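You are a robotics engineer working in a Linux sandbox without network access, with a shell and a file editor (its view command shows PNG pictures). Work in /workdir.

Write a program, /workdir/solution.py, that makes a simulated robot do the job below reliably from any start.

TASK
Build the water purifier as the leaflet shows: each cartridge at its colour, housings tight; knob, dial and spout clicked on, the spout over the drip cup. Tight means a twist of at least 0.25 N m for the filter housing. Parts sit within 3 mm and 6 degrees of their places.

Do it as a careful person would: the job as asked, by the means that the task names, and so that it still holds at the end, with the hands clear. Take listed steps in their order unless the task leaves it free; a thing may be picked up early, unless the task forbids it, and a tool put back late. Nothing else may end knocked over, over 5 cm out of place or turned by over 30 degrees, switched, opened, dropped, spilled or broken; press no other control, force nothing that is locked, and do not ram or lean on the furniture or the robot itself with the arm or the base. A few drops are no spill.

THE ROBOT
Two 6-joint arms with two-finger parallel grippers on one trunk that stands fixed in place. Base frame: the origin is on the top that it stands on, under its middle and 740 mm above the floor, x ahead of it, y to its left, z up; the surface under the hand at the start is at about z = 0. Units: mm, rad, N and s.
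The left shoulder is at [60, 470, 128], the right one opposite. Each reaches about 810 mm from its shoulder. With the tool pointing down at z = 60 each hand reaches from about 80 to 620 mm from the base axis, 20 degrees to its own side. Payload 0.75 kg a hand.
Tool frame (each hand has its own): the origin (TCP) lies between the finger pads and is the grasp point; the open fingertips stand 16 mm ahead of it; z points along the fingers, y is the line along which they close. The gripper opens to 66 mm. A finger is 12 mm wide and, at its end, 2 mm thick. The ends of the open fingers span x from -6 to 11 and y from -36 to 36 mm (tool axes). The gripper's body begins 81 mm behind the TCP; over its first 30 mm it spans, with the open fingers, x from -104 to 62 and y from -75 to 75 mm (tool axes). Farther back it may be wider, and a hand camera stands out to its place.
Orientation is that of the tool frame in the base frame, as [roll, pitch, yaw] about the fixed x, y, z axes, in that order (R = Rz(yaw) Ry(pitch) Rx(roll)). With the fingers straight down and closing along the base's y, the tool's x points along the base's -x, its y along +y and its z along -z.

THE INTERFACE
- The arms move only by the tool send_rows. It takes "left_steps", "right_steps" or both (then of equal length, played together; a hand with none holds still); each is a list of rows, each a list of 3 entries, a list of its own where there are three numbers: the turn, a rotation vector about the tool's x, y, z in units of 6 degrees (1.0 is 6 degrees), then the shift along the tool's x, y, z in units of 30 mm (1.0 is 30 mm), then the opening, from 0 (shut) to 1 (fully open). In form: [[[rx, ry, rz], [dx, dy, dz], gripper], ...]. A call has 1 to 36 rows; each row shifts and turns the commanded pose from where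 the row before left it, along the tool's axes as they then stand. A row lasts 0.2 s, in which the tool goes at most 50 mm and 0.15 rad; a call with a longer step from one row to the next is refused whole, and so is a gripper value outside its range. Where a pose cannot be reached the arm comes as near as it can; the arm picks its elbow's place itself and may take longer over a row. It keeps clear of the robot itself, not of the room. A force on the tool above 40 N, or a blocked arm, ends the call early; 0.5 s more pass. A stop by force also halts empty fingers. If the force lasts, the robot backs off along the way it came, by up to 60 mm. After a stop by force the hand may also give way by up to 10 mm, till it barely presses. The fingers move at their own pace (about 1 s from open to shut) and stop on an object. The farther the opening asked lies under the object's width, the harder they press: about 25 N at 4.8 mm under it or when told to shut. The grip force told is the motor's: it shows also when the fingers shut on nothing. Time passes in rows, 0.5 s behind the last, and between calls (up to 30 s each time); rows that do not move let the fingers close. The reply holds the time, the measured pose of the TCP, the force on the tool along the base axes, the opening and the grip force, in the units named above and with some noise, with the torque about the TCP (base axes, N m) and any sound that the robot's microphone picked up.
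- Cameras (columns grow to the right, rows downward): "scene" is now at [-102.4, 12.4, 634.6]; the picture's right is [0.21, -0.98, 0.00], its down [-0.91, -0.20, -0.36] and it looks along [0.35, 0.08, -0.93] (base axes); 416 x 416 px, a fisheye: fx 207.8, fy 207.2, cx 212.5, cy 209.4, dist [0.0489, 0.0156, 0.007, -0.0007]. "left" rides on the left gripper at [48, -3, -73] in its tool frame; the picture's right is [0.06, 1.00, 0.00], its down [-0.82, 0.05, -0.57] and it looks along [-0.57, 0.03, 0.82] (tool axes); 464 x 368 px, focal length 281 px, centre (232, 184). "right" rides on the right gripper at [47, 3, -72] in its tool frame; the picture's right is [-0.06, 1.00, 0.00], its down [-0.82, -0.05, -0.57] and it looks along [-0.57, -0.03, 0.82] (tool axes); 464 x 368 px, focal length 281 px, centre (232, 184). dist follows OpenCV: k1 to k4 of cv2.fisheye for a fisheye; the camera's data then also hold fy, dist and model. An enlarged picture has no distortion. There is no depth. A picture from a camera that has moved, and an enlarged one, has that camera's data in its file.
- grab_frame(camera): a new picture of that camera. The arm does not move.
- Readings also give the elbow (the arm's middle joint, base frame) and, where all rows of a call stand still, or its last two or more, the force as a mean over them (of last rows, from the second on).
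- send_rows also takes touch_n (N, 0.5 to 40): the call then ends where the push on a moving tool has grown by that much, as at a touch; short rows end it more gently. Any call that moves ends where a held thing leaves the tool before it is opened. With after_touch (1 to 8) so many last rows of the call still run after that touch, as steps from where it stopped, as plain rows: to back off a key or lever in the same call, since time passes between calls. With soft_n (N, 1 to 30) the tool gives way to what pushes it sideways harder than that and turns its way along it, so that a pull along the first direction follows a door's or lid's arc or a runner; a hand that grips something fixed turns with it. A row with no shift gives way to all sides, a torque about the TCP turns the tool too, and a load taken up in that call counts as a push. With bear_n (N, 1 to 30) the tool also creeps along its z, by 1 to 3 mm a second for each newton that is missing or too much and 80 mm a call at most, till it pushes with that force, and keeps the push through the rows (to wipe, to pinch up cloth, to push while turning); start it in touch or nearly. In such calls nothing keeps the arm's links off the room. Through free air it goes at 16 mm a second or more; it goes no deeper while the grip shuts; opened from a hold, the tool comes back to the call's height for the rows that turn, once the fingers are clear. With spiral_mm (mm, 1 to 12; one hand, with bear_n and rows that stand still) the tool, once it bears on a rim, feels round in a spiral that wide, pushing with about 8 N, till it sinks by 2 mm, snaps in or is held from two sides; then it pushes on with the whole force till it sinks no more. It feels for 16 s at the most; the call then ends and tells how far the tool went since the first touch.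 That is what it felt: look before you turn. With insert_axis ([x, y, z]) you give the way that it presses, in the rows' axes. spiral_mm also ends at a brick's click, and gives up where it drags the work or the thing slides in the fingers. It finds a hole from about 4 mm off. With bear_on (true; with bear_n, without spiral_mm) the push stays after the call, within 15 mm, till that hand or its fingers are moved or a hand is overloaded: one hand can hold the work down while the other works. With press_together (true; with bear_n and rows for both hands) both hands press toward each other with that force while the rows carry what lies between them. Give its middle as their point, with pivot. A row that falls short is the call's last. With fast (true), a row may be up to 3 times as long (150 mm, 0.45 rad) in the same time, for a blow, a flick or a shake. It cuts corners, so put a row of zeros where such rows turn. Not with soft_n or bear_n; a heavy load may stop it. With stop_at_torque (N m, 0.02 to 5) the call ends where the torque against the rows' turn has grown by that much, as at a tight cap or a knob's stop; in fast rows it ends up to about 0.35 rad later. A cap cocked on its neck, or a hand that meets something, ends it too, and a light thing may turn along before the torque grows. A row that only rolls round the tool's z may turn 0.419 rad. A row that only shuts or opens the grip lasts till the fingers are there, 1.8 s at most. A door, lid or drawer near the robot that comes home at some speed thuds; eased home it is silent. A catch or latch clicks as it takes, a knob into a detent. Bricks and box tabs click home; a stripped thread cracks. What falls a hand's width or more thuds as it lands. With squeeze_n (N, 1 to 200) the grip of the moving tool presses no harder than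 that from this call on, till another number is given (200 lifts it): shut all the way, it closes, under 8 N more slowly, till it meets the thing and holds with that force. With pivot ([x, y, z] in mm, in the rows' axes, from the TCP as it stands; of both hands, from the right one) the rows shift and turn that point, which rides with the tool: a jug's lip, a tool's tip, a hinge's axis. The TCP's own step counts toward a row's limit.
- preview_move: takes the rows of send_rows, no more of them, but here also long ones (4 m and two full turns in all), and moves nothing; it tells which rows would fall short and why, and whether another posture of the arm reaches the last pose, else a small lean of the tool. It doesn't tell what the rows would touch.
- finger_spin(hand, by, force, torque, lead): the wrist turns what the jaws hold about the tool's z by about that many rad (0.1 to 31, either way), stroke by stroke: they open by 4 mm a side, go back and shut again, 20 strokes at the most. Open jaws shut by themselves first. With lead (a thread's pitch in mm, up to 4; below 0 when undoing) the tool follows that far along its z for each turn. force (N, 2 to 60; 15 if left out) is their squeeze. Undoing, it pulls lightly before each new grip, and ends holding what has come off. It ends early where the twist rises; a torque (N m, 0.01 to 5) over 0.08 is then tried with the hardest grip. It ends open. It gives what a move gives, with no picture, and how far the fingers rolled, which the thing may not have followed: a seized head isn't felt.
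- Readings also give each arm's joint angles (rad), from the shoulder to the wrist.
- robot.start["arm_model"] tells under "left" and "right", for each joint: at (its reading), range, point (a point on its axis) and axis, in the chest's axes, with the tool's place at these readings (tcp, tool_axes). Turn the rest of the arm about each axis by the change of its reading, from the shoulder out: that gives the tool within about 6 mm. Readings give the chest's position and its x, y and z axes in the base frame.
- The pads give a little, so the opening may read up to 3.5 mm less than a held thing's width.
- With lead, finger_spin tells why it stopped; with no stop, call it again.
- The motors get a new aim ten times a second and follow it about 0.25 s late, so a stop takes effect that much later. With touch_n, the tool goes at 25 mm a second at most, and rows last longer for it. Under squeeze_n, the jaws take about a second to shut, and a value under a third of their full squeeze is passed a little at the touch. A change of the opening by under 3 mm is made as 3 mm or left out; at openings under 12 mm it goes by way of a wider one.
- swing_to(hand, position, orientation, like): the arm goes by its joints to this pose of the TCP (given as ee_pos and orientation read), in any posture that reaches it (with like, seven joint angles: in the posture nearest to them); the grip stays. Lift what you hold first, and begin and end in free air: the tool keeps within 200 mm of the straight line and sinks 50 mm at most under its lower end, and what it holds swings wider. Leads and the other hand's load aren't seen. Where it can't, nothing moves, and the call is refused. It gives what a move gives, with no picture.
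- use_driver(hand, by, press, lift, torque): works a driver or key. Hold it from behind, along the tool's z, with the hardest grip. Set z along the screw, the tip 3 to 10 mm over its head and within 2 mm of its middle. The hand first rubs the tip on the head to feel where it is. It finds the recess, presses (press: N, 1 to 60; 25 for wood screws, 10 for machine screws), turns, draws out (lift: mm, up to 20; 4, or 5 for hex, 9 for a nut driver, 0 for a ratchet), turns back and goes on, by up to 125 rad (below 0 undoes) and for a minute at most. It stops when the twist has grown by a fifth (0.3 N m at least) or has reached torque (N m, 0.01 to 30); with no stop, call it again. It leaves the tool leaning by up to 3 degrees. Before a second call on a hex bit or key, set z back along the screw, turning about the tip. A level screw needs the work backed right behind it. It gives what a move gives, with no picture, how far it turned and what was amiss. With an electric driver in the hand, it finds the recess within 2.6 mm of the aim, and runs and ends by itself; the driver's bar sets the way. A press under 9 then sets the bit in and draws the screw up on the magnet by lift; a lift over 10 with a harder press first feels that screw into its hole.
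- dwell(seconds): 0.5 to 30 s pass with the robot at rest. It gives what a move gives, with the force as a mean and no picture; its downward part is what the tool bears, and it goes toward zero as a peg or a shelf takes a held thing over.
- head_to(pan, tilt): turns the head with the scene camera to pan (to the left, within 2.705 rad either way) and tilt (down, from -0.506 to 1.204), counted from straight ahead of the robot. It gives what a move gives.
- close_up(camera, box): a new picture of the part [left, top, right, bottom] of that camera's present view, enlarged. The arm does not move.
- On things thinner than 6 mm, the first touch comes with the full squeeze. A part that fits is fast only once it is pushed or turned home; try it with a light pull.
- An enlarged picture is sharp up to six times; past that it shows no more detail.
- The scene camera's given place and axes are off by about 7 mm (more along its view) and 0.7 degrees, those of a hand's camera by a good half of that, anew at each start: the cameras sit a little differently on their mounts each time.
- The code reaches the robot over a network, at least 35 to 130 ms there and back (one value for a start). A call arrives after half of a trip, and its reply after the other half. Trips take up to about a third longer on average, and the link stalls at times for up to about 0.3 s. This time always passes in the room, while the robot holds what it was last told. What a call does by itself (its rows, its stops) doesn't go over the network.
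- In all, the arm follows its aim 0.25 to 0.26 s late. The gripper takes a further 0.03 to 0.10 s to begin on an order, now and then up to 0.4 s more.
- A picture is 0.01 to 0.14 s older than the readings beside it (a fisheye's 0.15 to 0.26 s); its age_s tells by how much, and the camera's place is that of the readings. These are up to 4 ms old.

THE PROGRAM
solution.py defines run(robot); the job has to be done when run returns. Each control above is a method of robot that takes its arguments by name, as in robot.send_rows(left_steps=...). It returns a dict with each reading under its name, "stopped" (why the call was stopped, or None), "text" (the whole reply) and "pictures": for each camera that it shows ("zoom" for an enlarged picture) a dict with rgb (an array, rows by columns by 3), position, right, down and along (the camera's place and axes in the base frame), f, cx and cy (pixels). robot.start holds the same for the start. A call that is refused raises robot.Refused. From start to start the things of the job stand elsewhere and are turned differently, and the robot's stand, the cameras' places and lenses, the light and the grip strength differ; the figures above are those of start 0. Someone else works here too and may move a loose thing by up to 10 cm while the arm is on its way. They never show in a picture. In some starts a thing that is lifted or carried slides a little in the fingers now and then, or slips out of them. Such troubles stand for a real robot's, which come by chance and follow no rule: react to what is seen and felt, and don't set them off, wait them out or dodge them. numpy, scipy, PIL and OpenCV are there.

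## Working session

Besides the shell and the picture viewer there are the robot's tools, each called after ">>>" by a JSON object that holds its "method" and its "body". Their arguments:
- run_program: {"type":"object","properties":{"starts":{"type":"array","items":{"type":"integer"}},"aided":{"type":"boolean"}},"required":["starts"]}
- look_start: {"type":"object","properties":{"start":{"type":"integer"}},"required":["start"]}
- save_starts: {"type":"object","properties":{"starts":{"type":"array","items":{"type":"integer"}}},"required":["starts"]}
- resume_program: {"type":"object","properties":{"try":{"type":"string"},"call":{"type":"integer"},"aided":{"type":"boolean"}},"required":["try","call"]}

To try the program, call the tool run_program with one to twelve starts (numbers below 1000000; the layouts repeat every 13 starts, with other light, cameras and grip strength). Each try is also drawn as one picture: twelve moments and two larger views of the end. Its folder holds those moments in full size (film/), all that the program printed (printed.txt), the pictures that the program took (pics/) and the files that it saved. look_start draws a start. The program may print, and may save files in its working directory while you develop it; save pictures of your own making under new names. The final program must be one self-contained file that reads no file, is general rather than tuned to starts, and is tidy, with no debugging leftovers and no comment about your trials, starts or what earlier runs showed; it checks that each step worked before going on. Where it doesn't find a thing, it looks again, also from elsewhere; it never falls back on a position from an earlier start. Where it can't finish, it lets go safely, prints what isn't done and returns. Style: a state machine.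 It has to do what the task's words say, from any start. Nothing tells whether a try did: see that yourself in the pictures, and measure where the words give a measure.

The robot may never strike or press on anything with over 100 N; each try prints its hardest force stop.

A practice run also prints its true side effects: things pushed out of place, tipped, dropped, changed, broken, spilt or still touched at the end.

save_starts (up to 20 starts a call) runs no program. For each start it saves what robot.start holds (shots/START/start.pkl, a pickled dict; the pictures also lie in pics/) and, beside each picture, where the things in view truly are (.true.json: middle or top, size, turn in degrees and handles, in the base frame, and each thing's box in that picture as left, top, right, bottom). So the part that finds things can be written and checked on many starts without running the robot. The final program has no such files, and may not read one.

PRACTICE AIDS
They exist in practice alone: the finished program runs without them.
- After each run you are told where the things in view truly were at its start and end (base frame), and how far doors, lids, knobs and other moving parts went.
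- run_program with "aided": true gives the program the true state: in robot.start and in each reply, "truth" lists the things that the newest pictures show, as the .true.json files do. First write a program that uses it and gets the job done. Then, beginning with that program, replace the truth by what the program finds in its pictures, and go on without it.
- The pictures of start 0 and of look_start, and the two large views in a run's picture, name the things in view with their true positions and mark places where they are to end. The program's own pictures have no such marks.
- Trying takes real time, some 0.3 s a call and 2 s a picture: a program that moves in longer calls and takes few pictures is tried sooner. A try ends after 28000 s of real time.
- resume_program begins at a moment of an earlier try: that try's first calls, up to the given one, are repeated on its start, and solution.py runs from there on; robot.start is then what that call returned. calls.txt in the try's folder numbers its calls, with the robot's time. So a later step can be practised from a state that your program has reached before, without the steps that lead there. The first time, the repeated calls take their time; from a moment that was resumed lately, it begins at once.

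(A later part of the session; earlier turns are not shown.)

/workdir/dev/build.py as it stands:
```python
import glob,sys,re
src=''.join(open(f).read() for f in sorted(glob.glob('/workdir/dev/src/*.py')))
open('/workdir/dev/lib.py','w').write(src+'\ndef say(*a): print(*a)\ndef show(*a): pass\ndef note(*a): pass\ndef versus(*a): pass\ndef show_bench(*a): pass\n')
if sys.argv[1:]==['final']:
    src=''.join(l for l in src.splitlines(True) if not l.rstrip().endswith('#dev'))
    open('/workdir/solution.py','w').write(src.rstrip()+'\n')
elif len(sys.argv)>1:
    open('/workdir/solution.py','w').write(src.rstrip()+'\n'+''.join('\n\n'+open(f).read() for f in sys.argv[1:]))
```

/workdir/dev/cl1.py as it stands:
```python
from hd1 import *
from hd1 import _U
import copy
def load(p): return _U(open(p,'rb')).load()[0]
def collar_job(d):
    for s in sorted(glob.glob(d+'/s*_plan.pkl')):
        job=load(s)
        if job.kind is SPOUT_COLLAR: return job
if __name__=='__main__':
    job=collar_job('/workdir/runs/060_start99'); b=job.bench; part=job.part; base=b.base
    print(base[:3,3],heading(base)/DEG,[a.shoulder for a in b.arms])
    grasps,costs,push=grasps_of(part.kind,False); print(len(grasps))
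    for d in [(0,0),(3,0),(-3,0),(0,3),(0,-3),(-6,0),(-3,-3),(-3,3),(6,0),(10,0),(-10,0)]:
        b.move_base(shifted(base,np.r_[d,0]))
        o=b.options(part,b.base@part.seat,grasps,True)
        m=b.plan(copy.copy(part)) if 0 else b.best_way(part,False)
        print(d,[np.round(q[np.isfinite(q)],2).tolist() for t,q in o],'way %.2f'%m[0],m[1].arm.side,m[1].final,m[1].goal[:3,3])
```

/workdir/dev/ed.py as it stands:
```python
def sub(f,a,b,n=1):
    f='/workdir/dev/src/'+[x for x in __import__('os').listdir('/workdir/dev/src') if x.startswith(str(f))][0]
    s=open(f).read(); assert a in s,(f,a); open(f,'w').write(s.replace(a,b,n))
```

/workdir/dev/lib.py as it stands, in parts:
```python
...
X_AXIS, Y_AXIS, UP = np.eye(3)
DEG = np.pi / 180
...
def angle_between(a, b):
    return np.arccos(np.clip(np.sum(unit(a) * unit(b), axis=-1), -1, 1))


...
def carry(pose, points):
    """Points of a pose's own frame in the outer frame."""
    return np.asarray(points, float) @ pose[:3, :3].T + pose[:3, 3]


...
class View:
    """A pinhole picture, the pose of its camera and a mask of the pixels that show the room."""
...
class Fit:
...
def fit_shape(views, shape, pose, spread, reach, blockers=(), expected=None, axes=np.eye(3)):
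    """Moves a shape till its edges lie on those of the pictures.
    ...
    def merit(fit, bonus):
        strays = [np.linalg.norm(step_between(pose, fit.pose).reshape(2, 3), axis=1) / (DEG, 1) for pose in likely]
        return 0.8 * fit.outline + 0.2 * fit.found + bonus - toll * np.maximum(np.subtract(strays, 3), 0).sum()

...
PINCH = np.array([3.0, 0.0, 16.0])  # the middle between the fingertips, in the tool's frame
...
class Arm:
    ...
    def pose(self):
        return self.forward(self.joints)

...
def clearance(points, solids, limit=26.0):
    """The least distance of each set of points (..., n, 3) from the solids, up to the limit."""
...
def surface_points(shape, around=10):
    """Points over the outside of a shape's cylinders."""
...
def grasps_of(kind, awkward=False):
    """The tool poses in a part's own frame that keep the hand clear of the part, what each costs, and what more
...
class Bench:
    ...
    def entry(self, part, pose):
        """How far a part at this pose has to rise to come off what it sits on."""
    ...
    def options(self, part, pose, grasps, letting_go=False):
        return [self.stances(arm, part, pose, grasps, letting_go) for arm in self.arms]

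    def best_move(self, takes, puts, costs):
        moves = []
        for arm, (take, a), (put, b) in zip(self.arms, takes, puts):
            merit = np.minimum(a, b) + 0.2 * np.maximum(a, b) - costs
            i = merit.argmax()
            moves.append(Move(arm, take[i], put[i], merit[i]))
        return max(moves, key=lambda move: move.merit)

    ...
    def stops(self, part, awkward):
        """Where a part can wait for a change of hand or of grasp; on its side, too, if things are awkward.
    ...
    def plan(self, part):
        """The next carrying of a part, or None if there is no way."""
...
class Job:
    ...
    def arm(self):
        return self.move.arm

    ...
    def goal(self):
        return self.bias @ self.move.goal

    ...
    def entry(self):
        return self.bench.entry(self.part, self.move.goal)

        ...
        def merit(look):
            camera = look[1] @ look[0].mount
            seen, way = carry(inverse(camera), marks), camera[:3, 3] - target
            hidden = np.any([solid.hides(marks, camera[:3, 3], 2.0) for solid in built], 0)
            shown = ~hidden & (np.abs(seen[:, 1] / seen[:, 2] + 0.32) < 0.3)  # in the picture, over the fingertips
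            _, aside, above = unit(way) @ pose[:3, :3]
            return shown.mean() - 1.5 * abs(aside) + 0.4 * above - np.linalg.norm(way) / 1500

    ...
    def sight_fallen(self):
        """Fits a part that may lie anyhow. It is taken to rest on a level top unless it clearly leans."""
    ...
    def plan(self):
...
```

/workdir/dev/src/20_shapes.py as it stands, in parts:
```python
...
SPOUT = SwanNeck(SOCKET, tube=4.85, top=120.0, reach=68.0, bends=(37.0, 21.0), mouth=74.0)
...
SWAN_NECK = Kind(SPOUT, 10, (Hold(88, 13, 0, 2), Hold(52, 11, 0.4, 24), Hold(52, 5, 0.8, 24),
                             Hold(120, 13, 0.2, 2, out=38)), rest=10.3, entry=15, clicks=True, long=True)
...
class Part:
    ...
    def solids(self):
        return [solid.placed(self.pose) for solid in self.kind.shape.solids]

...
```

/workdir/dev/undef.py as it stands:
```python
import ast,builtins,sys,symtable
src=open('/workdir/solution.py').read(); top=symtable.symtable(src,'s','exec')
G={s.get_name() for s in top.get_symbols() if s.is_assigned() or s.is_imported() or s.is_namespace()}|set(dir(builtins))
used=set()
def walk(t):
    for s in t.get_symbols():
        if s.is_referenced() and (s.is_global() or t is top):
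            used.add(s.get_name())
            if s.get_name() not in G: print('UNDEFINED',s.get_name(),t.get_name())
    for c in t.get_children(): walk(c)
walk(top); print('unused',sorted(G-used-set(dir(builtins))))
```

```bash
cd /workdir/runs; for k in 9001 9003 9009; do echo == $k; sed -n '/FORCED DROP/,$p' 072_start$k/log.txt | grep -v "seek\|^   !\|^down\|^centred\|^head base\|search spout\|^sight\|BENCH" | cut -c1-170 | head -40; done
```

```text
== 9001
FORCED DROP at [ 394.83 -214.5   198.55]
TROUBLE bring the right arm was stopped: the held thing left the tool
-- 111 retreat 200 real 65
-- 113 choose 202 real 66
-- 113 survey 202 real 66
   search month dial 0.42 0.45 [ 206.63 -219.87   -0.06] [-0. -0.  1.] 0.65 0.89 w0.57
   search month dial 0.42 0.45 [ 206.65 -219.87   -0.07] [-0. -0.  1.] 0.64 0.89 w0.55
-- 122 visit 206 real 126
-- 124 review 223 real 131
HEADING located -90.1 step 2.0
-- 126 plan 223 real 194
TROUBLE plan no hand can bring the spout to its place
-- 126 retreat 223 real 215
-- 126 choose 223 real 215
-- 126 survey 223 real 215
-- 135 visit 243 real 257
-- 136 review 259 real 262
HEADING located -90.8 step 1.6
-- 138 plan 259 real 289
TROUBLE plan no hand can bring the spout to its place
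-- 138 retreat 259 real 303
-- 138 choose 259 real 303
-- 138 survey 259 real 303
-- 147 visit 276 real 338
-- 148 review 293 real 344
HEADING located -87.2 step 8.9
-- 150 plan 293 real 364
TROUBLE plan no hand can bring the spout to its place
-- 150 retreat 293 real 372
-- 150 choose 293 real 372
-- 150 survey 293 real 372
-- 159 visit 312 real 401
-- 160 review 326 real 405
HEADING located -90.3 step 8.3
-- 162 plan 326 real 424
TROUBLE plan no hand can bring the spout to its place
-- 162 retreat 326 real 433
-- 162 choose 326 real 433
-- 162 survey 326 real 433
-- 171 visit 341 real 507
== 9003
FORCED DROP at [216.21 -93.66 247.16]
TROUBLE bring the right arm was stopped: the held thing left the tool
-- 141 retreat 223 real 139
-- 143 choose 225 real 140
-- 143 survey 225 real 140
-- 152 visit 230 real 238
-- 154 review 256 real 246
HEADING located 95.0 step -4.7
-- 156 plan 256 real 266
PLAN spout right merit -1.21 (array([149.91, -45.77]), np.float64(55.33003084006996)) leans 31 85 from [ 264.56 -136.05   43.74] truth [ -6.1  -4.3   4.3 101.7  95. ]
-- 156 approach 256 real 275
-- 158 locate 274 real 281
HEADING located 97.7 step 2.6
-- 159 plan 274 real 287
TROUBLE plan no hand can bring the spout to its place
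-- 159 retreat 274 real 302
-- 159 choose 274 real 302
-- 159 survey 274 real 302
-- 168 search 287 real 385
TROUBLE search the spout is not to be seen
-- 184 retreat 404 real 548
-- 184 choose 404 real 548
-- 184 survey 404 real 548
-- 193 visit 416 real 588
-- 194 review 440 real 595
HEADING located 90.7 step -11.3
-- 196 plan 440 real 602
TROUBLE plan no hand can bring the spout to its place
-- 196 retreat 440 real 608
-- 196 choose 440 real 608
-- 196 survey 440 real 608
-- 205 visit 452 real 640
-- 206 review 476 real 647
HEADING located 91.4 step -7.0
-- 208 plan 476 real 655
PLAN spout right merit -0.99 (array([149.91, -45.77]), np.float64(55.33003084006996)) leans 33 85 from [ 260.43 -138.77   53.19] truth [ -7.5  -3.6  10.4 104.6  95. ]
-- 208 approach 476 real 661
-- 210 locate 491 real 666
HEADING located 95.0 step 3.2
-- 211 plan 491 real 668
== 9009
FORCED DROP at [243.73 -33.82 294.77]
TROUBLE bring the right arm was stopped: the held thing left the tool
-- 116 retreat 197 real 112
-- 118 choose 199 real 113
-- 118 survey 199 real 113
-- 127 visit 205 real 157
-- 129 review 221 real 163
HEADING located 50.9 step 1.5
-- 131 plan 221 real 172
TROUBLE plan no hand can bring the spout to its place
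-- 131 retreat 221 real 194
-- 131 choose 221 real 194
-- 131 survey 221 real 194
-- 140 visit 230 real 254
-- 141 review 245 real 259
HEADING located 47.2 step -0.0
-- 143 plan 245 real 267
PLAN spout right merit -6.64 (array([140.83,  55.17]), np.float64(-173.28344375644463)) leans 27 56 from [ 335.61 -102.48   10.1 ] truth [-3.1 -3.   5.8 63.7 67. ]
-- 143 approach 245 real 280
-- 145 locate 257 real 285
TROUBLE locate the spout is not where it was
-- 146 retreat 257 real 290
-- 149 choose 262 real 292
-- 149 survey 262 real 292
-- 158 visit 268 real 328
-- 160 review 285 real 334
TROUBLE review the spout is not where it was
-- 162 retreat 285 real 341
-- 164 choose 288 real 342
-- 164 survey 288 real 342
-- 173 visit 293 real 382
-- 175 review 309 real 387
HEADING located 47.7 step 0.2
-- 177 plan 309 real 391
PLAN spout right merit -7.46 (array([140.83,  55.17]), np.float64(-173.28344375644463)) leans 27 56 from [ 335.6  -102.52    9.97] truth [-3.2 -3.1  5.5 64.1 67. ]
-- 177 approach 309 real 403
-- 179 locate 321 real 407
TROUBLE locate the spout is not where it was
-- 180 retreat 321 real 410
-- 183 choose 326 real 413
```

```bash
cd /workdir/dev; cat > fs4.py <<'EOF'
from cl1 import *
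import sys
job=load(sys.argv[1]); b=job.bench; part=job.part
print(sys.argv[1],part.pose[:3].round(2).tolist())
grasps,costs,push=grasps_of(part.kind,True); print(len(grasps))
pts=carry(part.pose,surface_points(SPOUT)); print('clear',clearance(pts,b.solids(part)),pts[:,2].min())
takes=b.options(part,part.pose,grasps)
puts=b.options(part,b.base@part.seat,grasps,True)
for (t,q),(p,r) in zip(takes,puts):
    ok=q>-np.inf; print('takes',ok.sum(),'good',(q>-2).sum(),'puts',(r>-np.inf).sum(),'both',(ok&(r>-np.inf)).sum())
    for g,x,tt in list(zip(grasps[ok],q[ok],t[ok]))[:12]: print('    ',carry(g,PINCH).round(),g[:3,2].round(2),'%.2f'%x,'lean %.0f'%(angle_between(tt[:3,2],-UP)/DEG))
print('stops',len(b.stops(part,True)),len(b.stops(part,False)))
EOF
for f in 072_start9001/s0126_plan 072_start9003/s0159_plan 072_start9009/s0131_plan; do python3 fs4.py ../runs/$f.pkl > /tmp/fs4_$(echo $f|cut -c10-13).txt & done; wait; cat /tmp/fs4_*.txt
python3 - <<'EOF'
import glob
from PIL import Image
fs=[sorted(glob.glob('/workdir/runs/072_start%d/v%04d_sight.jpg'%(k,n)))[0] for k,n in((9001,126),(9003,156),(9009,131))]
im=Image.new('RGB',(1740,460))
for i,f in enumerate(fs): im.paste(Image.open(f).resize((580,460)),(580*i,0))
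im.save('/tmp/fs.png')
EOF
```

```text
../runs/072_start9001/s0126_plan.pkl [[-0.47, 0.22, -0.86, 332.52], [-0.83, 0.23, 0.51, -233.83], [0.31, 0.95, 0.07, 9.43]]
649
clear 3.378920654576717 -1.5441669718699895
takes 0 good 0 puts 0 both 0
takes 0 good 0 puts 220 both 0
stops 79 19
../runs/072_start9003/s0159_plan.pkl [[-0.05, 0.18, -0.98, 269.19], [0.94, 0.33, 0.01, -135.19], [0.32, -0.93, -0.19, 30.33]]
649
clear -2.603726509534603 7.440209212681566
takes 0 good 0 puts 32 both 0
takes 16 good 11 puts 148 both 0
     [ 0. 11. 51.] [ 0.    1.   -0.09] 0.22 lean 25
     [ 0. 11. 53.] [0.   1.   0.09] -3.51 lean 20
     [-3. 11. 53.] [-0.26  0.96  0.09] 0.74 lean 7
     [ 3. 11. 53.] [0.26 0.96 0.09] -5.65 lean 34
     [ 0. 11. 51.] [ 0.    1.   -0.09] 0.31 lean 25
     [ 0. 11. 53.] [0.   1.   0.09] 0.69 lean 20
     [-3. 11. 51.] [-0.26  0.96 -0.09] 0.27 lean 16
     [-3. 11. 53.] [-0.26  0.96  0.09] 0.84 lean 7
     [ 0.  5. 52.] [ 0.    1.   -0.09] -4.26 lean 25
     [ 0.  5. 52.] [0.   1.   0.09] 0.60 lean 20
     [-1.  5. 52.] [-0.26  0.96  0.09] 0.75 lean 7
     [ 1.  5. 52.] [0.26 0.96 0.09] -4.79 lean 34
stops 67 19
../runs/072_start9009/s0131_plan.pkl [[-0.83, -0.07, -0.55, 336.37], [-0.44, -0.53, 0.73, -102.57], [-0.34, 0.85, 0.41, 8.95]]
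649
clear -4.903761860533844 -1.0546472209804953
takes 0 good 0 puts 127 both 0
takes 5 good 4 puts 20 both 0
     [-1. -5. 51.] [-0.25 -0.93 -0.26] 0.44 lean 36
     [-1. -5. 52.] [-0.26 -0.96  0.09] 0.30 lean 46
     [-1. -4. 50.] [-0.23 -0.88 -0.42] -5.19 lean 34
     [-1. -5. 51.] [-0.25 -0.93 -0.26] 0.64 lean 36
     [-1. -5. 52.] [-0.26 -0.96  0.09] 0.18 lean 46
stops 43 19
```

View /tmp/fs.png

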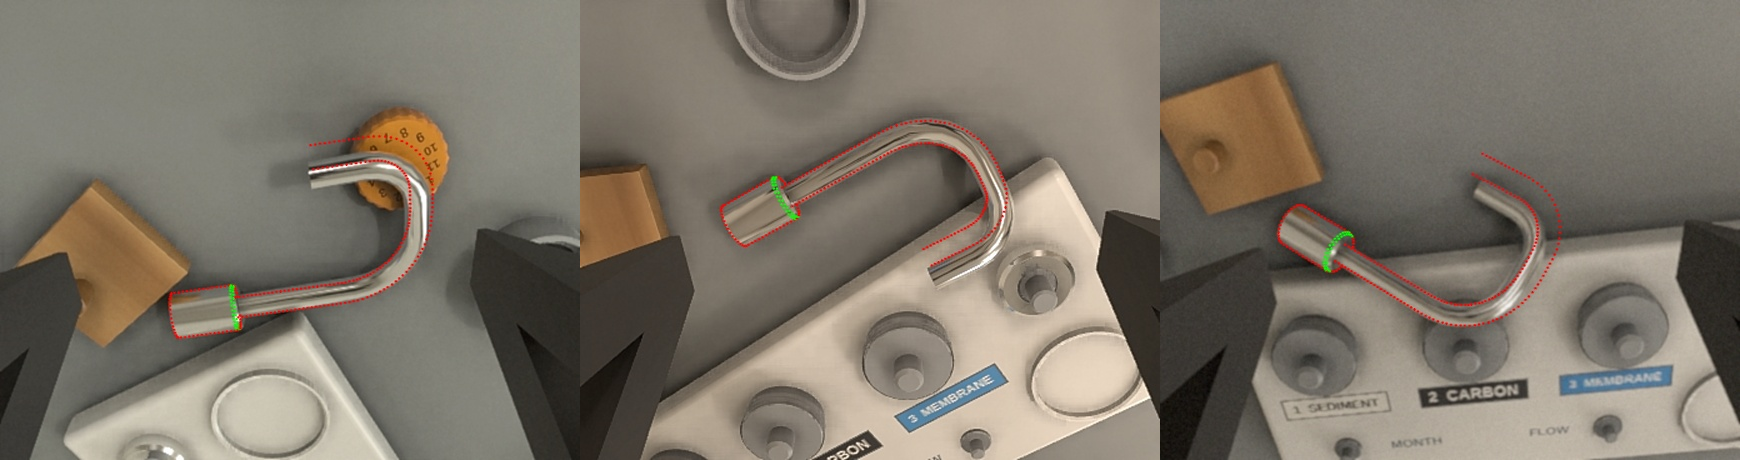

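```bash
cd /workdir/dev; cat > e.py <<'EOF'
from ed import sub
sub(80,'''            leaning = fit_shape(views, shape, pose, [0.05, 0.05, 0.05, 2, 2, 0.5], 5, others)
''','''            resting = fit_shape(views, shape, pose, [0.05, 0.05, 0.05, 2, 2, 0.5], 5, others)
            leaning = resting if merit(resting) > merit(leaning) - 0.1 else leaning
''')
EOF
python3 e.py; python3 build.py >/dev/null
cat > fs5.py <<'EOF'
from cl1 import *
import sys
job=load(sys.argv[1]); b=job.bench; part=job.part
grasps,costs,push=grasps_of(part.kind,True)
takes=b.options(part,part.pose,grasps)
stops=b.stops(part,True); seat=b.base@part.seat
P=[b.options(part,s,grasps) for s in stops]; F=b.options(part,seat,grasps,True)
m=lambda a,c:b.best_move(a,c,costs).merit
print(sys.argv[1])
print('from here',np.round([m(takes,p) for p in P],1))
print('to seat',np.round([m(p,F) for p in P],1))
print('to any swivel',np.round([max(m(p,q) for q in P[:19]) for p in P[19:]],1))
print('spots',np.unique(np.round([carry(s,SPOUT.centre)[:2] for s in stops[19:]]),axis=0).tolist())
print('n takes at lying',[int((p[1][1]>-9).sum()) for p in P[19:]])
EOF
for f in 072_start9003/s0159_plan 072_start9009/s0131_plan; do python3 fs5.py ../runs/$f.pkl > /tmp/fs5_$(echo $f|cut -c10-13).txt & done; wait; cat /tmp/fs5_*.txt
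```

```text
../runs/072_start9003/s0159_plan.pkl
from here [-inf -inf -inf -inf -inf -inf -inf -inf -inf -inf -inf -inf -inf -inf -inf -inf -inf -inf -inf -inf -inf -inf -inf -inf -inf -inf -inf -inf -inf -inf -inf -inf -inf -inf -inf -inf -inf -inf -inf -inf -inf -inf -inf
 -inf -inf -inf -inf -inf -inf -inf -inf -inf -inf -inf -inf -inf -inf -inf -inf -inf -inf -inf -inf -inf -inf -inf -inf]
to seat [ 0.9  0.9  1.   1.1  1.   1.   1.   1.   1.1  1.2  1.   0.8  0.4 -inf -inf -inf -inf -inf -inf -inf -inf -inf -inf -inf -inf -inf -inf -inf -inf -inf -inf -inf -inf -inf -inf -inf -inf -inf -inf -inf -inf -inf -inf
 -inf -inf -inf -inf -inf -inf -inf -inf -inf -inf -inf -inf -inf -inf -inf -inf -inf -inf -inf -inf -inf -inf -inf -inf]
to any swivel [-0.7 -0.8 -5.8 -0.8 -5.1 -5.  -0.7 -5.1 -0.7 -6.1 -0.6 -6.1 -1.  -6.1 -3.6 -5.1 -1.  -5.  -0.7 -5.1 -0.7 -8.4 -0.6 -6.6 -0.6 -5.1 -0.7 -5.7 -0.6 -6.  -0.6 -5.1 -0.7 -5.1 -0.6 -6.  -0.6 -5.1 -0.6 -5.7 -0.6 -6.  -0.6
 -5.9 -0.7 -5.1 -0.7 -6. ]
spots [[210.0, 200.0], [210.0, 280.0], [490.0, 380.0], [510.0, 460.0]]
n takes at lying [0, 2, 0, 13, 8, 4, 7, 0, 3, 0, 0, 0, 0, 0, 0, 0, 0, 0, 0, 0, 0, 0, 0, 0, 0, 0, 0, 0, 0, 0, 0, 0, 0, 0, 0, 0, 0, 0, 0, 0, 0, 0, 0, 0, 0, 0, 0, 0]
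../runs/072_start9009/s0131_plan.pkl
from here [-inf -inf -inf -inf -inf -inf -inf -inf -inf -inf -inf -inf -inf -inf -inf -inf -inf -inf -inf -inf -inf -inf -inf -inf -inf -inf -inf -inf -inf -inf -inf -inf -inf -inf -inf -inf -inf -inf -inf -inf -inf -inf -inf]
to seat [ 1.4  1.5  1.5  1.5  1.4  1.3  1.3  1.2  1.1  0.9  0.7  0.7 -inf -inf -inf -inf -inf -inf  0.4 -inf -inf -inf -inf -inf -inf -inf -inf -inf -inf -inf -inf -inf -inf -inf -inf -inf -inf -inf -inf -inf -inf -inf -inf]
to any swivel [ 0.4 -5.6  0.3 -5.5  0.4 -5.4 -0.1 -5.  -1.1 -5.   0.4 -5.1 -0.1 -5.3 -0.1 -5.4 -0.1 -4.9  0.3 -5.   0.3 -6.2  0.4 -5.7]
spots [[230.0, 260.0], [450.0, 160.0]]
n takes at lying [0, 0, 0, 0, 0, 0, 0, 0, 0, 0, 0, 0, 0, 0, 0, 0, 1, 0, 0, 0, 0, 0, 0, 0]
```

```bash
cd /workdir/dev; cat > fs6.py <<'EOF'
from cl1 import *
import sys
job=load(sys.argv[1]); b=job.bench; part=job.part
for p in b.parts[:13]: p.pose=None
m=b.plan(part)
print(sys.argv[1],m and (m.arm.side,round(m.merit,2),m.final,m.goal[:3,3],m.goal[:3,2]))
EOF
for f in 072_start9001/s0126_plan 072_start9003/s0159_plan 072_start9003/s0196_plan 072_start9009/s0131_plan 072_start9009/s0143_plan; do python3 fs6.py ../runs/$f.pkl & done; wait
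cat > fs7.py <<'EOF'
from cl1 import *
import sys,os
lib.versus=lambda *a:0; lib.show=lambda *a:0; lib.say=lambda *a:0
for d in sys.argv[1:]:
  for s in sorted(glob.glob(d+'/s*_locate.pkl')+glob.glob(d+'/s*_review.pkl')):
    n=int(os.path.basename(s)[1:5]); job=load(s)
    if job.kind is not SWAN_NECK or job.bench.entry(job.part,job.part.pose): continue
    ws=[w for k in(1,2) for w in glob.glob(d+'/w%04d_sight.pkl'%(n+k))]
    if not ws: continue
    png,f,c,pose,free,truth=pickle.load(open(ws[0],'rb'))
    rgb=cv2.imdecode(png,1); v=View(rgb,f,c,pose,np.unpackbits(free)[:rgb.shape[0]*rgb.shape[1]].reshape(rgb.shape[:2]).astype('f4'))
    job.close_look=lambda pose:[v]
    fit=job.sight_fallen()
    print(s[-28:],'%.2f %.2f'%(fit.outline,fit.evenness),'LOST' if fit.outline*fit.evenness<.5 else '',carry(fit.pose,[0,0,52]),fit.pose[:3,2],flush=True)
EOF
python3 fs7.py ../runs/073_start113 > /tmp/a.txt & python3 fs7.py ../runs/072_start9009 > /tmp/b.txt & python3 fs7.py ../runs/072_start9004 ../runs/072_start9007 >/tmp/c.txt & wait; cat /tmp/a.txt /tmp/b.txt /tmp/c.txt; python3 -c "
import pickle,numpy as np; p=pickle.load(open('fs_pose.pkl','rb')); print('113 true',p[:3]@[0,0,52,1],p[:3,2])"; grep -v "seek\|^   !\|^down\|^centred\|^head base\|search spout\|^sight" ../runs/073_start113/log.txt | cut -c1-170 | tail -60
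```

```text
../runs/072_start9003/s0196_plan.pkl ('right', np.float64(-0.47), False, array([149.91, -45.77,  39.3 ]), array([0., 0., 1.]))
../runs/072_start9003/s0159_plan.pkl ('right', np.float64(-1.19), False, array([149.91, -45.77,  39.3 ]), array([0., 0., 1.]))
../runs/072_start9001/s0126_plan.pkl None
../runs/072_start9009/s0143_plan.pkl ('right', np.float64(-0.65), False, array([ 226.9 , -277.99,   14.08]), array([-0.05,  1.  , -0.06]))
../runs/072_start9009/s0131_plan.pkl ('right', np.float64(-0.72), False, array([ 121.33, -142.96,   14.08]), array([ 0.89, -0.46, -0.06]))
73_start113/s0763_review.pkl 0.79 1.00  [ 322.8  -144.63   16.11] [-0.27  0.92  0.29]
73_start113/s0767_locate.pkl 0.72 1.00  [ 318.99 -146.95   21.42] [-0.29  0.93  0.23]
73_start113/s0782_review.pkl 0.67 1.00  [ 320.85 -145.88   20.41] [-0.22  0.97  0.14]
73_start113/s0788_locate.pkl 0.70 1.00  [ 318.51 -149.01   20.87] [-0.29  0.93  0.23]
73_start113/s0791_locate.pkl 0.69 1.00  [ 318.96 -148.98   20.78] [-0.29  0.93  0.22]
73_start113/s0806_review.pkl 0.65 1.00  [ 318.18 -144.82   23.1 ] [-0.29  0.93  0.22]
73_start113/s0811_locate.pkl 0.61 1.00  [ 318.93 -144.81   21.15] [-0.28  0.94  0.19]
73_start113/s0815_locate.pkl 0.66 1.00  [ 318.77 -146.76   19.27] [-0.28  0.94  0.17]
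73_start113/s0830_review.pkl 0.78 1.00  [ 322.57 -144.64   16.5 ] [-0.26  0.93  0.24]
73_start113/s0834_locate.pkl 0.75 1.00  [ 317.48 -146.2    20.31] [-0.32  0.93  0.18]
73_start113/s0849_review.pkl 0.68 1.00  [ 320.48 -145.79   21.3 ] [-0.22  0.96  0.14]
73_start113/s0853_locate.pkl 0.77 1.00  [ 317.97 -144.34   22.79] [-0.3   0.93  0.21]
73_start113/s0868_review.pkl 0.78 1.00  [ 322.63 -144.41   16.89] [-0.26  0.93  0.24]
73_start113/s0873_locate.pkl 0.71 1.00  [ 318.48 -148.81   21.24] [-0.28  0.93  0.22]
73_start113/s0876_locate.pkl 0.63 1.00  [ 316.59 -144.38   23.81] [-0.29  0.93  0.21]
2_start9009/s0129_review.pkl 0.57 1.00  [307.53 -63.44  29.38] [-0.54  0.75  0.38]
2_start9009/s0141_review.pkl 0.67 1.00  [308.12 -65.01  29.71] [-0.55  0.72  0.41]
2_start9009/s0145_locate.pkl 0.65 1.00  [304.32 -64.25  32.88] [-0.55  0.73  0.41]
2_start9009/s0160_review.pkl 0.35 1.00 LOST [298.16 -52.98  49.63] [-0.58  0.73  0.37]
2_start9009/s0175_review.pkl 0.60 1.00  [307.42 -62.89  28.65] [-0.55  0.75  0.37]
2_start9009/s0179_locate.pkl 0.69 1.00  [303.92 -63.54  32.78] [-0.55  0.73  0.4 ]
2_start9009/s0194_review.pkl 0.66 1.00  [306.44 -65.64  32.62] [-0.56  0.71  0.43]
2_start9009/s0198_locate.pkl 0.69 1.00  [303.56 -63.96  33.65] [-0.55  0.73  0.41]
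2_start9009/s0213_review.pkl 0.67 1.00  [306.69 -65.29  32.53] [-0.56  0.71  0.43]
2_start9009/s0217_locate.pkl 0.66 1.00  [306.04 -63.64  29.87] [-0.53  0.76  0.38]
2_start9009/s0232_review.pkl 0.25 0.89 LOST [297.21 -54.66  52.73] [-0.53  0.77  0.36]
2_start9009/s0294_review.pkl 0.63 1.00  [307.35 -63.02  29.19] [-0.55  0.75  0.38]
2_start9009/s0298_locate.pkl 0.67 1.00  [305.16 -64.65  31.52] [-0.55  0.73  0.41]
2_start9009/s0313_review.pkl 0.61 1.00  [306.74 -63.27  29.72] [-0.51  0.84  0.2 ]
2_start9009/s0317_locate.pkl 0.69 1.00  [302.91 -64.58  31.21] [-0.56  0.73  0.39]
2_start9004/s0124_review.pkl 0.73 1.00  [ 174.22 -159.78   18.55] [-0.95  0.32  0.03]
2_start9004/s0129_locate.pkl 0.74 0.99  [ 175.92 -159.69   15.89] [-0.95  0.3   0.12]
2_start9004/s0161_locate.pkl 0.63 1.00  [530.41 389.54   8.63] [-0.89 -0.45 -0.08]
2_start9004/s0164_locate.pkl 0.63 1.00  [530.67 389.93   8.58] [-0.89 -0.45 -0.08]
2_start9004/s0175_review.pkl 0.61 1.00  [531.74 389.63   8.71] [-0.86 -0.5  -0.09]
2_start9004/s0178_locate.pkl 0.71 1.00  [532.81 390.97   8.88] [-0.87 -0.48 -0.09]
2_start9007/s0130_review.pkl 0.75 1.00  [ 269.19 -148.52   32.27] [-0.02  1.   -0.06]
2_start9007/s0134_locate.pkl 0.69 1.00  [ 268.91 -146.01   31.16] [-0.04  0.99 -0.14]
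2_start9007/s0146_review.pkl 0.75 1.00  [ 268.58 -148.     32.44] [-0.02  1.   -0.06]
2_start9007/s0150_locate.pkl 0.70 1.00  [ 268.96 -145.53   31.6 ] [-0.05  0.99 -0.13]
2_start9007/s0161_review.pkl 0.60 1.00  [ 268.12 -148.36   25.67] [-0.03  0.97 -0.23]
2_start9007/s0165_locate.pkl 0.60 0.95  [ 267.75 -146.58   29.92] [-0.09  0.99 -0.11]
2_start9007/s0180_review.pkl 0.63 1.00  [ 266.62 -150.05   37.87] [-0.    1.   -0.09]
2_start9007/s0184_locate.pkl 0.72 1.00  [ 266.42 -148.18   34.13] [-0.07  1.   -0.01]
2_start9007/s0187_locate.pkl 0.62 1.00  [ 268.06 -148.73   34.62] [-0.02  1.   -0.03]
2_start9007/s0190_locate.pkl 0.71 1.00  [ 266.72 -147.93   33.46] [-0.07  1.   -0.01]
2_start9007/s0219_locate.pkl 0.78 1.00  [230.6   96.    11.63] [-0.07  1.   -0.05]
2_start9007/s0248_locate.pkl 0.66 1.00  [170.25  68.25   9.15] [ 0.87 -0.48 -0.09]
113 true [ 319.2083321  -146.1782211    23.40802992] [-0.27921266  0.92804792  0.24651033]
-- 873 locate 1587 real 334
HEADING located nan step 6.1
-- 874 plan 1587 real 336
PLAN spout left merit -0.33 (array([454.53,   1.16]), np.float64(3.1785593919646233)) leans 26 56 from [ 333.25 -197.37    9.93] truth [nan nan nan nan nan]
-- 874 approach 1587 real 337
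-- 876 locate 1593 real 339
HEADING located nan step -0.2
-- 877 grasp 1593 real 341
grasp err 0.6 opening 9.7 force 26.8 shift [ 2.14  0.47 -1.31]
-- 881 lift 1601 real 345
-- 882 bring 1603 real 347
-- 883 align 1610 real 351
base found 0.82 vis 0.02 [ 0.06 -0.04  0.07 -0.2   0.4  -0.2 ] sd [0.41 0.48 0.66]
base found 0.45 vis 0.05 [-0.01 -0.01  0.02  0.61 -0.17  0.13] sd [0.82 0.66 0.58]
grip 0.48/0.51 vis 0.42 [-2.13  0.48  1.08 -0.43  0.92 -0.64] opening 9.7 truth [nan nan nan nan nan] before [nan nan nan nan nan]
HEADING held nan
-- 897 line_up 1621 real 364
pair [0.93 0.95] [[-192.0, -202.0, 136.0], [61.0, -207.0, 105.0]] 0.8028600020206975
socket stub 0.56/0.52 vis 0.98 [ 0.59 -2.08  0.13] [-0.32  0.    0.  ] spout 0.51/0.54 vis 0.45 [-0.91 -1.47 -0.76] [-0.89  0.17 -0.44]
socket stub 0.70/0.64 vis 0.82 [ 1.2  -1.71  0.2 ] [-0.11  0.    0.  ] spout 0.53/0.62 vis 0.34 [ 0.2  -0.01 -0.37] [-0.69 -0.33 -0.12]
line-up [-0.16 -0.62 -0.46  0.81 -0.14 -0.26] miss [-0.21 -0.67 20.86]
-- 906 insert 1641 real 379
-- 935 release 1687 real 434
-- 937 inspect 1690 real 436
outlook right 42 0.8142585306419878 [-164.    -29.79  127.74]
HEADING outline 0.56 before nan after nan [-4.34 -1.81 -0.15]
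TRUTH spout 
-- 944 survey 1706 real 445
-- 952 plan 1706 real 449
PLAN spout left merit 0.73 seat leans 32 37 from [453.89   1.49  37.85] truth [nan nan nan nan nan]
-- 952 approach 1706 real 451
-- 954 locate 1715 real 454
support True 0.40 0.00 [ 7.49  2.99 -0.  ]
HEADING located nan step 1.8
-- 956 grasp 1715 real 455
grasp err 0.8 opening 9.7 force 27.1 shift [-0.25  0.18 -0.71]
-- 962 lift 1724 real 460
swivel 92 0 room 0.29 gap 0.3 step 0.11
-- 964 bring 1728 real 465
-- 965 align 1734 real 469
base found 0.90 vis 0.01 [ 0.02 -0.    0.05  0.75  0.3  -0.16] sd [0.46 0.8  0.62]
base found 0.66 vis 0.09 [ 0.01 -0.02  0.08 -0.51 -1.71  1.  ] sd [0.67 0.47 0.47]
grip 0.65/0.69 vis 0.57 [ 0.49 -4.4   1.37  2.6  -0.08 -3.12] opening 9.7 truth [nan nan nan nan nan] before [nan nan nan nan nan]
HEADING held nan
-- 979 line_up 1745 real 482
pair [0.93 0.95] [[-192.0, -202.0, 136.0], [79.0, -267.0, 136.0]] 0.8028600020206975
socket stub 0.69/0.64 vis 0.77 [ 1.89 -1.57  0.08] [-0.12  0.    0.  ] spout 0.58/0.61 vis 0.50 [ 0.26  0.43 -0.37] [ 1.13  0.54 -0.34]
socket stub 0.58/0.54 vis 1.00 [ 1.06 -1.55 -0.07] [-0.34  0.    0.  ] spout 0.62/0.66 vis 0.52 [ 0.7  -0.75  1.59] [ 0.32 -0.19  0.38]
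line-up [ 0.64  0.29 -0.13 -0.98 -0.92  0.79] miss [ 0.87 -0.22 25.9 ]
-- 994 insert 1769 real 499
-- 998 click 1775 real 505
   bearing [ 0. -0. -8.] [3.3, -2.7, 11.7] [454.54  -1.9  128.25] []
   bearing [  0.  -0. -16.] [5.7, -6.0, 15.1] [454.78   0.29 125.7 ] ['snap']
-- 1001 release 1779 real 512
-- 1003 inspect 1783 real 514
outlook right 66 1.2464443740678182 [ -0.68 -18.15 209.21]
HEADING outline 0.65 before nan after nan [-0.3  -2.19 -0.12]
TRUTH spout 
-- 1009 choose 1798 real 522
-- 1009 finish 1798 real 522
```

```bash
cd /workdir/dev; python3 undef.py; python3 build.py final; rm -rf src_v16; cp -r src src_v16; cp ../solution.py final_v16.py; diff final_v15.py final_v16.py; awk 'length>120' ../solution.py | wc -l; grep -n "say(\|show(\|pickle\|open(\|truth" ../solution.py; python3 -c "import ast;ast.parse(open('../solution.py').read())"; ls STOP 2>/dev/null
```

```text
unused ['glob', 'io', 'load_state', 'plain_run', 'sys']
505a506
>     stopovers: int = 0       # how often it has been set down on its way since it last went missing
517c518
<         self.losses, self.pose, self.fallen = (*self.losses, pose), None, True
---
>         self.losses, self.pose, self.fallen, self.stopovers = (*self.losses, pose), None, True, 0
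1326c1327
< DETOUR = 0.4  # the merit that a stop on the way costs
---
> DETOUR = 0.4  # the merit that a stop on the way costs; each one after the second costs three times more
1431a1433
>         tools = shifted(tools, UP * max(-pose[2, 3], 0))  # where the part seems sunk, so does the table
1509c1511
<             merit = min(move.merit, onward[i]) - DETOUR * (i > 0)
---
>             merit = min(move.merit, onward[i]) - DETOUR * 3 ** max(part.stopovers - 1, 0) * (i > 0)
2117,2119c2119,2124
<         if len(poses):
<             self.go(arm, poses[0])
<         return len(poses) > 0
---
>         if not len(poses):
>             return False
>         if arm.jaw < 1:
>             arm.set_jaw(FULL_OPENING)
>         self.go(arm, poses[0])
>         return True
2370c2375,2378
<             leaning = fit_shape(views, shape, pose, [0.05, 0.05, 0.05, 2, 2, 0.5], 5, others)
---
>             resting = fit_shape(views, shape, pose, [0.05, 0.05, 0.05, 2, 2, 0.5], 5, others)
>             leaning = resting if merit(resting) > merit(leaning) - 0.1 else leaning
>             if clearance(carry(level.pose, surface_points(shape)), others) < -4:  # level, it would be in something
>                 return leaning
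2735a2744
>                 part.stopovers += 1
0
```

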